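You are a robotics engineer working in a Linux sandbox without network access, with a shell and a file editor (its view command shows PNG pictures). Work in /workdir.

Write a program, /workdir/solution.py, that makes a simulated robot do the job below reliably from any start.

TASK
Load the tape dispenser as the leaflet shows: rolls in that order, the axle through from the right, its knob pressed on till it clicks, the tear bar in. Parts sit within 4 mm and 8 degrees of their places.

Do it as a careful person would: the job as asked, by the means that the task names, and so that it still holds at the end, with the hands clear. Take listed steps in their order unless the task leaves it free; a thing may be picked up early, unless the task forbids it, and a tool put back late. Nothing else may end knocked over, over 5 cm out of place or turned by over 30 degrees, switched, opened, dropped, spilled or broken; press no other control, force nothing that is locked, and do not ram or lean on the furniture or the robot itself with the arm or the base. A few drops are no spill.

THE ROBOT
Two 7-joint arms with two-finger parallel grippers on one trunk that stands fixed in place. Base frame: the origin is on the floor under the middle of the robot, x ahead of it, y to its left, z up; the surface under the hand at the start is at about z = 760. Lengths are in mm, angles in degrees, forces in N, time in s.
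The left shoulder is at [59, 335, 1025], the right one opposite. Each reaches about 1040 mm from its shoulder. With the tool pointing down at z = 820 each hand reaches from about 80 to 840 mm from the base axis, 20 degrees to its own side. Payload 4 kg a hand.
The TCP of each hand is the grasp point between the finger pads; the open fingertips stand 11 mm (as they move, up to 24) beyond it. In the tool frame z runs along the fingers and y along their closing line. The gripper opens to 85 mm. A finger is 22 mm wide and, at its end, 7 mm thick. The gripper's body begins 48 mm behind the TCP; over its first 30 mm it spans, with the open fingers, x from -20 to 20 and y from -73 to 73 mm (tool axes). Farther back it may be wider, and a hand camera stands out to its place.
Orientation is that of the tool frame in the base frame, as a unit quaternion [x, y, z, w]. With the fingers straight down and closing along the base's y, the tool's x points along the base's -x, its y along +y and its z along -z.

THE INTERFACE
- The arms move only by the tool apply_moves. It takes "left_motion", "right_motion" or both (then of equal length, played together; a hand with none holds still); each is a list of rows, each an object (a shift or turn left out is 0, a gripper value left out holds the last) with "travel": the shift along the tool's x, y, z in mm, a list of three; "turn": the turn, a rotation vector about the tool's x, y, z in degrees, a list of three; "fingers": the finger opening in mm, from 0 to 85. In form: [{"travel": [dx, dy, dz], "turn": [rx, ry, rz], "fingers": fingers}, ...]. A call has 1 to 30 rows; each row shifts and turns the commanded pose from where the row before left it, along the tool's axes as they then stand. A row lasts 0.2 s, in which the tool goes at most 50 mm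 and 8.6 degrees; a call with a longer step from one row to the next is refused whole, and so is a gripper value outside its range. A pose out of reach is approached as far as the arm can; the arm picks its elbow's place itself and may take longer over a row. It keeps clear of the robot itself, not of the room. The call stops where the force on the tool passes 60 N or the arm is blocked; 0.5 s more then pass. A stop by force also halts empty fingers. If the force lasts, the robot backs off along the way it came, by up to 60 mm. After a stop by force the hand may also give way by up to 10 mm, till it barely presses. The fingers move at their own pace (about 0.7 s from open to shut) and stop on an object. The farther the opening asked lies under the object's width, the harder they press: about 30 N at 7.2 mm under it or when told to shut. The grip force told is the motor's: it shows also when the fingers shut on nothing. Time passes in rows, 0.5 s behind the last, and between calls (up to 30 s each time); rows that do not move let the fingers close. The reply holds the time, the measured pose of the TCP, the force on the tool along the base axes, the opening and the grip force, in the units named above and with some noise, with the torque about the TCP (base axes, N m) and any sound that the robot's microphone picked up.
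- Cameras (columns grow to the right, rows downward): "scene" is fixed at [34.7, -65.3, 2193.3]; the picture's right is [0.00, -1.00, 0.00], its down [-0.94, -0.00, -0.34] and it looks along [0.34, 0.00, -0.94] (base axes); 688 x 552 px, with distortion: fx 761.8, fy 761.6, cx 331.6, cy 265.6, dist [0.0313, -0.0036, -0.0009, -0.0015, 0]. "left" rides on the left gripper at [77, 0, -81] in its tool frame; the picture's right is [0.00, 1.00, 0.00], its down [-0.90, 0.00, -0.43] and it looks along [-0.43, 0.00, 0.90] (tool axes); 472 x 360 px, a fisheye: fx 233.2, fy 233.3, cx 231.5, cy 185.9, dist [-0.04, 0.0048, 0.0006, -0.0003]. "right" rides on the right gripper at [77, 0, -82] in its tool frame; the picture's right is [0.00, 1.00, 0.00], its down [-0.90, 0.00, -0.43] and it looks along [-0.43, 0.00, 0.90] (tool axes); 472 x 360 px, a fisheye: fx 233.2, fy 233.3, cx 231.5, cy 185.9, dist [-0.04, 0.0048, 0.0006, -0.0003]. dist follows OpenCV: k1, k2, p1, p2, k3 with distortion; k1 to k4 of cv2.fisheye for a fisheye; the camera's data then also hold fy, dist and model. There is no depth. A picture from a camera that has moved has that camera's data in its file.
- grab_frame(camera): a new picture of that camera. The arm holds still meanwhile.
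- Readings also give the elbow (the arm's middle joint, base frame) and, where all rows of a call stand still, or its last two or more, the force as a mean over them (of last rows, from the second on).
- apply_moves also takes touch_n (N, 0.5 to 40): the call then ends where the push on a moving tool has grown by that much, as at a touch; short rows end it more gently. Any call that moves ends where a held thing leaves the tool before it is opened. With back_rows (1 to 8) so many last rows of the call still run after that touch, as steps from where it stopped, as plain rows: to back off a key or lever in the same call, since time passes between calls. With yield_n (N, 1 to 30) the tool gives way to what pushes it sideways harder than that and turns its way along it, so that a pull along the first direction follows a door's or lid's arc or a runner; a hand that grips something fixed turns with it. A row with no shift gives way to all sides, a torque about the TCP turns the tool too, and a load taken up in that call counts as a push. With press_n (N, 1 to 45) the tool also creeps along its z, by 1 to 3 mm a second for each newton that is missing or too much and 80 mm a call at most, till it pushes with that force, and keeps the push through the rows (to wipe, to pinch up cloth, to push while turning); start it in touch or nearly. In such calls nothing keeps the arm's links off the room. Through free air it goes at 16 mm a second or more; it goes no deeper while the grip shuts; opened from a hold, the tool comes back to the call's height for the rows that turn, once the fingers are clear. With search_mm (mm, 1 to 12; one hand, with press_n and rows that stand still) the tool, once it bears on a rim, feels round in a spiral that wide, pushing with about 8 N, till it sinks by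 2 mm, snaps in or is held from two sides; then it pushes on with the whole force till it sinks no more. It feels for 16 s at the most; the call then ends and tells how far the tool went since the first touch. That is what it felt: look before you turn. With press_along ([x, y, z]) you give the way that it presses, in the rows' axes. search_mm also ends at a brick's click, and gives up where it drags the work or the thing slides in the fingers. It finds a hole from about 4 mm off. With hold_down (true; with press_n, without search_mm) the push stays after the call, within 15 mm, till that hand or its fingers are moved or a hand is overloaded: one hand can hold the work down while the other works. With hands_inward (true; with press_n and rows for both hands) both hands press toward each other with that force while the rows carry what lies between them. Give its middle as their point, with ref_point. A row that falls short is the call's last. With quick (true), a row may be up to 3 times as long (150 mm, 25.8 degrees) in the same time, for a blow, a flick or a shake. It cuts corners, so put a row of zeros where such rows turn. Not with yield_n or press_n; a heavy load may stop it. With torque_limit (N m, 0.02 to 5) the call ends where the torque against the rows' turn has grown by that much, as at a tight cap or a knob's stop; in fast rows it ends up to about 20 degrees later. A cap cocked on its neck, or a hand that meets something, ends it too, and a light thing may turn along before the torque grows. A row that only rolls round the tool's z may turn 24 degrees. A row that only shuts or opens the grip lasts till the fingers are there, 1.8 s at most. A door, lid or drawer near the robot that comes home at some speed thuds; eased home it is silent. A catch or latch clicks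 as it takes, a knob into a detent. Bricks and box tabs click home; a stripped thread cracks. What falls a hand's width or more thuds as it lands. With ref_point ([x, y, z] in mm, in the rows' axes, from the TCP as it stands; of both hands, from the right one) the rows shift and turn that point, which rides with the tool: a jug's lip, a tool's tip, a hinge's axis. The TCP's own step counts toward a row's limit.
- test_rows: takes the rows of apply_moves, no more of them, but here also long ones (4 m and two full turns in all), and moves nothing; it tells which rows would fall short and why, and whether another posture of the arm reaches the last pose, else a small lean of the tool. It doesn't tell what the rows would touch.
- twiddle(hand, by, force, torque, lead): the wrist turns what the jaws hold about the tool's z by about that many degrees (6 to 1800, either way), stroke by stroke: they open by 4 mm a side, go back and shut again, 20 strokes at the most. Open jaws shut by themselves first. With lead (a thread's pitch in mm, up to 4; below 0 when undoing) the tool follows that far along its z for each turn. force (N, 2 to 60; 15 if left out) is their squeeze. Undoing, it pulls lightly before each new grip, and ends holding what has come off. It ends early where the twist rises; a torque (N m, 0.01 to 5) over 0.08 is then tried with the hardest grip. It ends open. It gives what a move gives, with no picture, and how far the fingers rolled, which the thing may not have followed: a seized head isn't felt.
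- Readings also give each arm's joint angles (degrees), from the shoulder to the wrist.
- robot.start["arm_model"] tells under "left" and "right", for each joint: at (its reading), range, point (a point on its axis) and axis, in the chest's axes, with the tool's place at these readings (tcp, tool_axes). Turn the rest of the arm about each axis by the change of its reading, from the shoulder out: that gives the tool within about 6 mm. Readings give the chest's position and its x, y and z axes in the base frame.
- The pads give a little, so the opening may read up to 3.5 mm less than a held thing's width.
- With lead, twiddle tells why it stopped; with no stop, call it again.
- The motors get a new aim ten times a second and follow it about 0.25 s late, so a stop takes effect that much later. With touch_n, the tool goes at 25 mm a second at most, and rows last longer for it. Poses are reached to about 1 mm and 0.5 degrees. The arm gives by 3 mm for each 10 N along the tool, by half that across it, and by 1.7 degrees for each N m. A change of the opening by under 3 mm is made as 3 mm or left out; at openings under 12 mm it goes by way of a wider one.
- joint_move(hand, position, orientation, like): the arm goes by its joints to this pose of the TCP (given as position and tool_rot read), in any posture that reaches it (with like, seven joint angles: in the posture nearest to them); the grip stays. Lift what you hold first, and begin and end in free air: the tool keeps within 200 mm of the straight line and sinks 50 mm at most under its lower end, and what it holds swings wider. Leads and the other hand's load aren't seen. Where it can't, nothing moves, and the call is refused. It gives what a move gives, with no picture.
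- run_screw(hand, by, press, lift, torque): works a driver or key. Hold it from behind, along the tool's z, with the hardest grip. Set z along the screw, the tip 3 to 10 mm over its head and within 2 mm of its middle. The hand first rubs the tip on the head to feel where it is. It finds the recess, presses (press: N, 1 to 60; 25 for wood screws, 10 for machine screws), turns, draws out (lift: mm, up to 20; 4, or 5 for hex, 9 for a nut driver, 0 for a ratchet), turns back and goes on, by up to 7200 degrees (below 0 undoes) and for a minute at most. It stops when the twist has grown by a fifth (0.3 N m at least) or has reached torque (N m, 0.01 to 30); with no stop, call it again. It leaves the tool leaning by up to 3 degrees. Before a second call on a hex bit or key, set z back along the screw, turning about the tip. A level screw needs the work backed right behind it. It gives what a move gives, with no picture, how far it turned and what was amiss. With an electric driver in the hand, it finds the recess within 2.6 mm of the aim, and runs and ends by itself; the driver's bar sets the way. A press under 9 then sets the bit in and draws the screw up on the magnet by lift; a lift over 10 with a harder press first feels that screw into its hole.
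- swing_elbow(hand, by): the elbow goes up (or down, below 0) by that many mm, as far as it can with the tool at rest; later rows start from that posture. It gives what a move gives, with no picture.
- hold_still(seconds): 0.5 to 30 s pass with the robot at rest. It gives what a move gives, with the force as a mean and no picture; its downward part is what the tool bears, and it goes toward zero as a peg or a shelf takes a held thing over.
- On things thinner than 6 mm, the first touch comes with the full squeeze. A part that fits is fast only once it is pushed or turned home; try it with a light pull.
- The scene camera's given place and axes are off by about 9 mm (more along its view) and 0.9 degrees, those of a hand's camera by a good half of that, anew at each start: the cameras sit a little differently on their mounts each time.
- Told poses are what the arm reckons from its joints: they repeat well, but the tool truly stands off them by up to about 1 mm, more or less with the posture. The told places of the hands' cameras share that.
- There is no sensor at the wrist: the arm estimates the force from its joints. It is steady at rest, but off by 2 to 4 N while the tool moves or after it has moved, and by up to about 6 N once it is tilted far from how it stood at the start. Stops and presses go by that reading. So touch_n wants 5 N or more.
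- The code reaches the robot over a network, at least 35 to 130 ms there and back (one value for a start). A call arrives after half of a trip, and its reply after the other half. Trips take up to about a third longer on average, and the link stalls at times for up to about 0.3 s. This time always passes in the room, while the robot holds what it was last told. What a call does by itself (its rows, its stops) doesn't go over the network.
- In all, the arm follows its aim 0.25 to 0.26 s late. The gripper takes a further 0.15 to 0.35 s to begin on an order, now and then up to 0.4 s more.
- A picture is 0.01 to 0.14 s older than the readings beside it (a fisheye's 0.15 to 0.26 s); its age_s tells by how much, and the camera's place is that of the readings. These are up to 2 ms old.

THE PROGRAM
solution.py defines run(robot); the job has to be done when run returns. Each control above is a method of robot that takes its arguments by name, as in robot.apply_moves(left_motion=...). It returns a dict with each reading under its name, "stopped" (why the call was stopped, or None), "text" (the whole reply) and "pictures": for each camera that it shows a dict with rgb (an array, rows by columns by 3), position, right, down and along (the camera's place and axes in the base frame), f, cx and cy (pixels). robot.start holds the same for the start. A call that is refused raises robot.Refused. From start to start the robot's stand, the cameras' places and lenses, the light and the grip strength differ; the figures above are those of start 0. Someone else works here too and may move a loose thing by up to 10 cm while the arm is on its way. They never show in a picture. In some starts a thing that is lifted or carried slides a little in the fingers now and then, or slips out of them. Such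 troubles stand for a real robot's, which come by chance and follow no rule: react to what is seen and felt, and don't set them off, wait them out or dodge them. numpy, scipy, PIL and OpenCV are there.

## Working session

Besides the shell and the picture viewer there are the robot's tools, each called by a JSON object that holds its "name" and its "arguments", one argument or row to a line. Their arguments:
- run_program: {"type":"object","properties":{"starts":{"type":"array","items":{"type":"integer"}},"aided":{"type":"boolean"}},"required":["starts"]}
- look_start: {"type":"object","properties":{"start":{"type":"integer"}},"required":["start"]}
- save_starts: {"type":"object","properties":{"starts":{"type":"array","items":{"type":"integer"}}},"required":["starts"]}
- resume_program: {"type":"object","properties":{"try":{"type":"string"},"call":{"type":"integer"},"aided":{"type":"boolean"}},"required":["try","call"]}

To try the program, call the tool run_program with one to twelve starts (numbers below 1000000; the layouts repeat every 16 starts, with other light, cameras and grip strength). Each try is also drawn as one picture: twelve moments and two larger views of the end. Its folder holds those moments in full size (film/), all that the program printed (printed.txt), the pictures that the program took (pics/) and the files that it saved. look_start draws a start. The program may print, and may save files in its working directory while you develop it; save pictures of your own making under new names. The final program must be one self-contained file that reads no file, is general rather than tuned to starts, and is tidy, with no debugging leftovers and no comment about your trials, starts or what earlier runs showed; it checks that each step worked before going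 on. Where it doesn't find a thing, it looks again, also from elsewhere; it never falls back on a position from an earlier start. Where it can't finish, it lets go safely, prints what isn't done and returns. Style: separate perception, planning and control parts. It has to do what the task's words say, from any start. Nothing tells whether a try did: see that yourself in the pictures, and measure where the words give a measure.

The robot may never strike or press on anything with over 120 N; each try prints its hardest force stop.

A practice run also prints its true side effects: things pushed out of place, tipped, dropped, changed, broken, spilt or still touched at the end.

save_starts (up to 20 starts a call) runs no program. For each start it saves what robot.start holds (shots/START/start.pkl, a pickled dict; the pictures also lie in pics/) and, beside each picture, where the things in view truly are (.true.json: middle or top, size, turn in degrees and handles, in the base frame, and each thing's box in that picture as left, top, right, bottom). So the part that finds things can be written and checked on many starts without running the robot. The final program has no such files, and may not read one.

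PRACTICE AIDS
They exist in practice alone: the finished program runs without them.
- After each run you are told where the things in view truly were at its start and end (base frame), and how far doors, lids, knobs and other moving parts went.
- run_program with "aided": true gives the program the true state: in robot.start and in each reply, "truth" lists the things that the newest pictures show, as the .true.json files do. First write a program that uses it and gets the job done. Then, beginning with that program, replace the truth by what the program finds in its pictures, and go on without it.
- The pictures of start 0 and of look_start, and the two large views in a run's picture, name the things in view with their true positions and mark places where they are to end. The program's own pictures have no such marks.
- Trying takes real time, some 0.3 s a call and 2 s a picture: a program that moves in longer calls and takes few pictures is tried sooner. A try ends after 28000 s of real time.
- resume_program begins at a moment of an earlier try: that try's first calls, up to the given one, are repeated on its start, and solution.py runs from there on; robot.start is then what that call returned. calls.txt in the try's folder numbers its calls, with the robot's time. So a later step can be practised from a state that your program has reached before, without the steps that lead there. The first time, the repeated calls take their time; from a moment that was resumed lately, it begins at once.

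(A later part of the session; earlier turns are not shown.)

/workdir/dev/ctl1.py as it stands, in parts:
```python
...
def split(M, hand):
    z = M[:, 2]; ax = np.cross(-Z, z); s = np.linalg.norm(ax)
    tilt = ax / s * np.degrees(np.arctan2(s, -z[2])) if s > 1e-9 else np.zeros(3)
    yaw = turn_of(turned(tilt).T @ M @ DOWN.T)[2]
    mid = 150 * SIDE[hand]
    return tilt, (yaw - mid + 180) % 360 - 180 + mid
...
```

```bash
cd /workdir && md5sum solution.py && cmp solution.py runs/032_start79/solution.py && python3 - <<'EOF'
import glob,cv2,numpy as np
fs=sorted(glob.glob('/workdir/runs/032_start71/pics/*.png')); print(len(fs),[f.split('/')[-1] for f in fs[:20]],[f.split('/')[-1] for f in fs[-4:]])
ims=[cv2.resize(cv2.imread(f),(708,540),interpolation=cv2.INTER_CUBIC) for f in (fs[12],fs[13],fs[-3],fs[-2])]
cv2.imwrite('/workdir/view/a.png',np.vstack([np.hstack(ims[:2]),np.hstack(ims[2:])]))
EOF
```

```text
420388805311147014c07f9c8b9e6e89  solution.py
60 ['000_left.png', '000_right.png', '000_scene.png', '004_left.png', '008_right.png', '012_right.png', '015_right.png', '019_left.png', '021_left.png', '024_left.png', '026_left.png', '030_right.png', '033_right.png', '035_right.png', '037_right.png', '041_left.png', '044_left.png', '050_left.png', '055_left.png', '057_left.png'] ['215_left.png', '217_left.png', '219_left.png', '221_left.png']
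```

View /workdir/view/a.png

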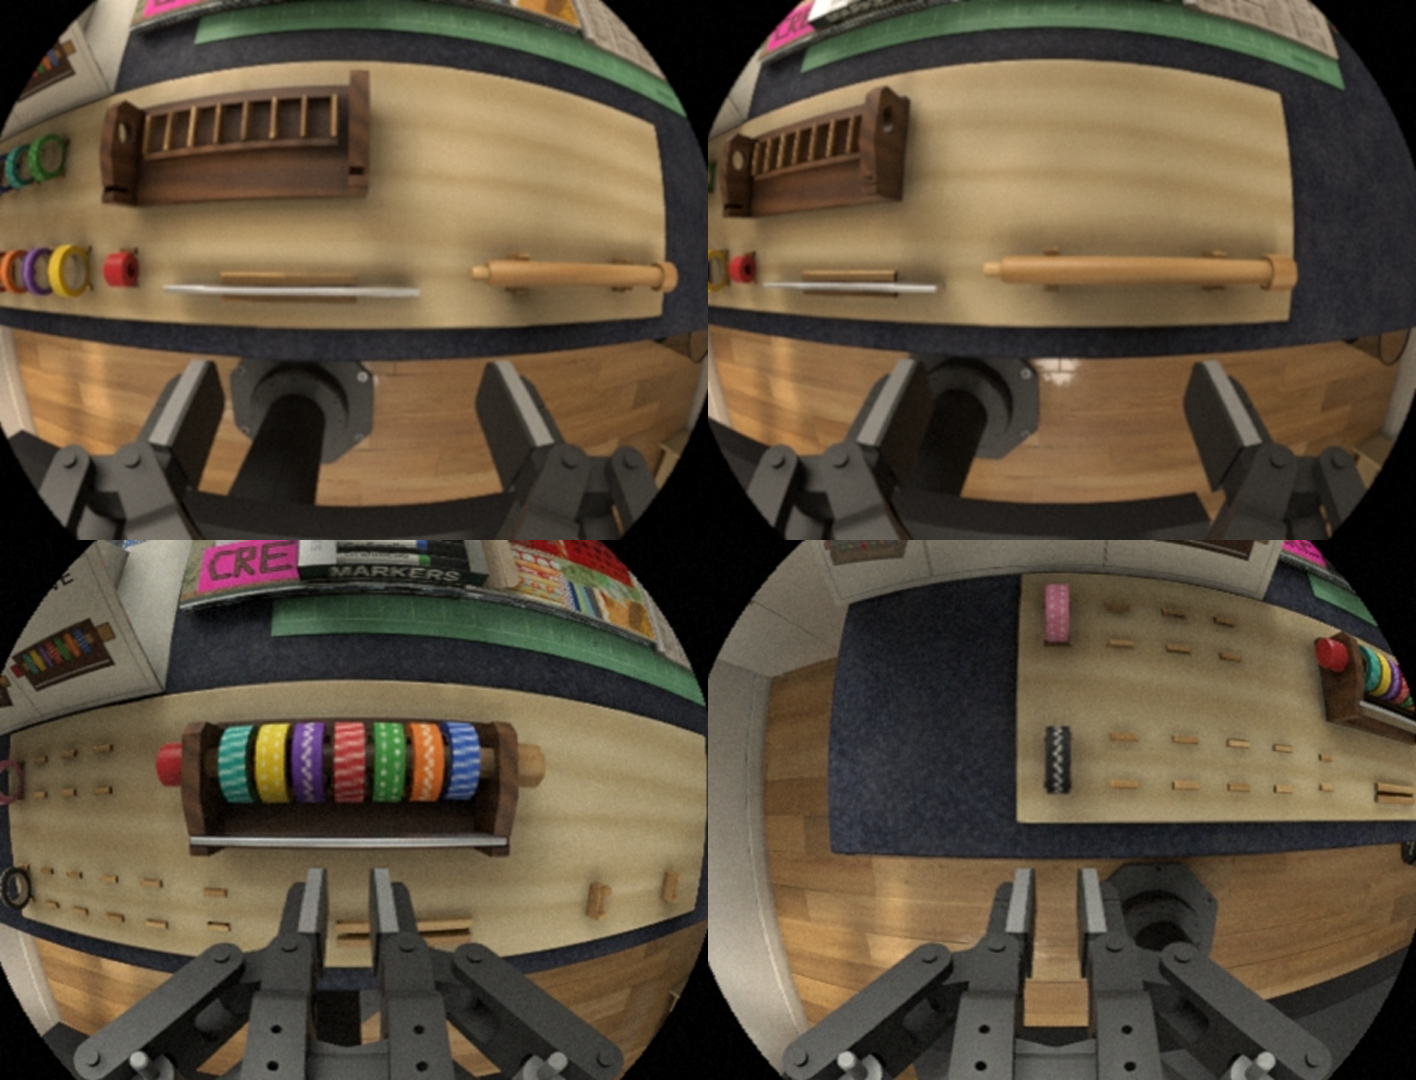

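```bash
cd /workdir && python3 - <<'EOF'
import cv2,numpy as np
d='/workdir/runs/032_start71/pics/'
a=cv2.resize(cv2.imread(d+'041_left.png'),(944,720),interpolation=cv2.INTER_CUBIC)
b=cv2.resize(cv2.imread(d+'217_left.png')[80:260,90:380],(580,360),interpolation=cv2.INTER_CUBIC)
cv2.imwrite('/workdir/view/a.png',np.hstack([a,np.vstack([np.zeros((180,580,3),np.uint8),b,np.zeros((180,580,3),np.uint8)])]))
EOF
```

```text
(no output)
```

View /workdir/view/a.png

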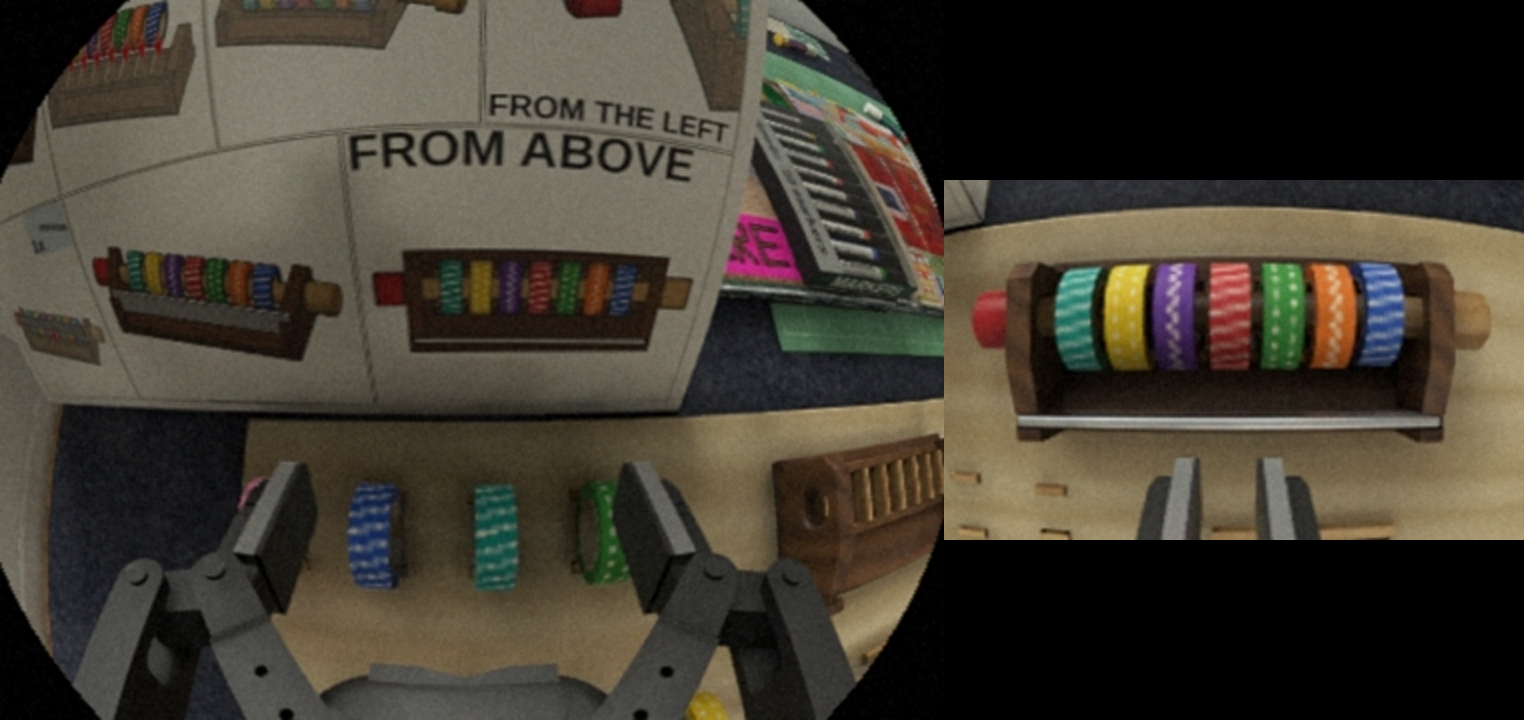

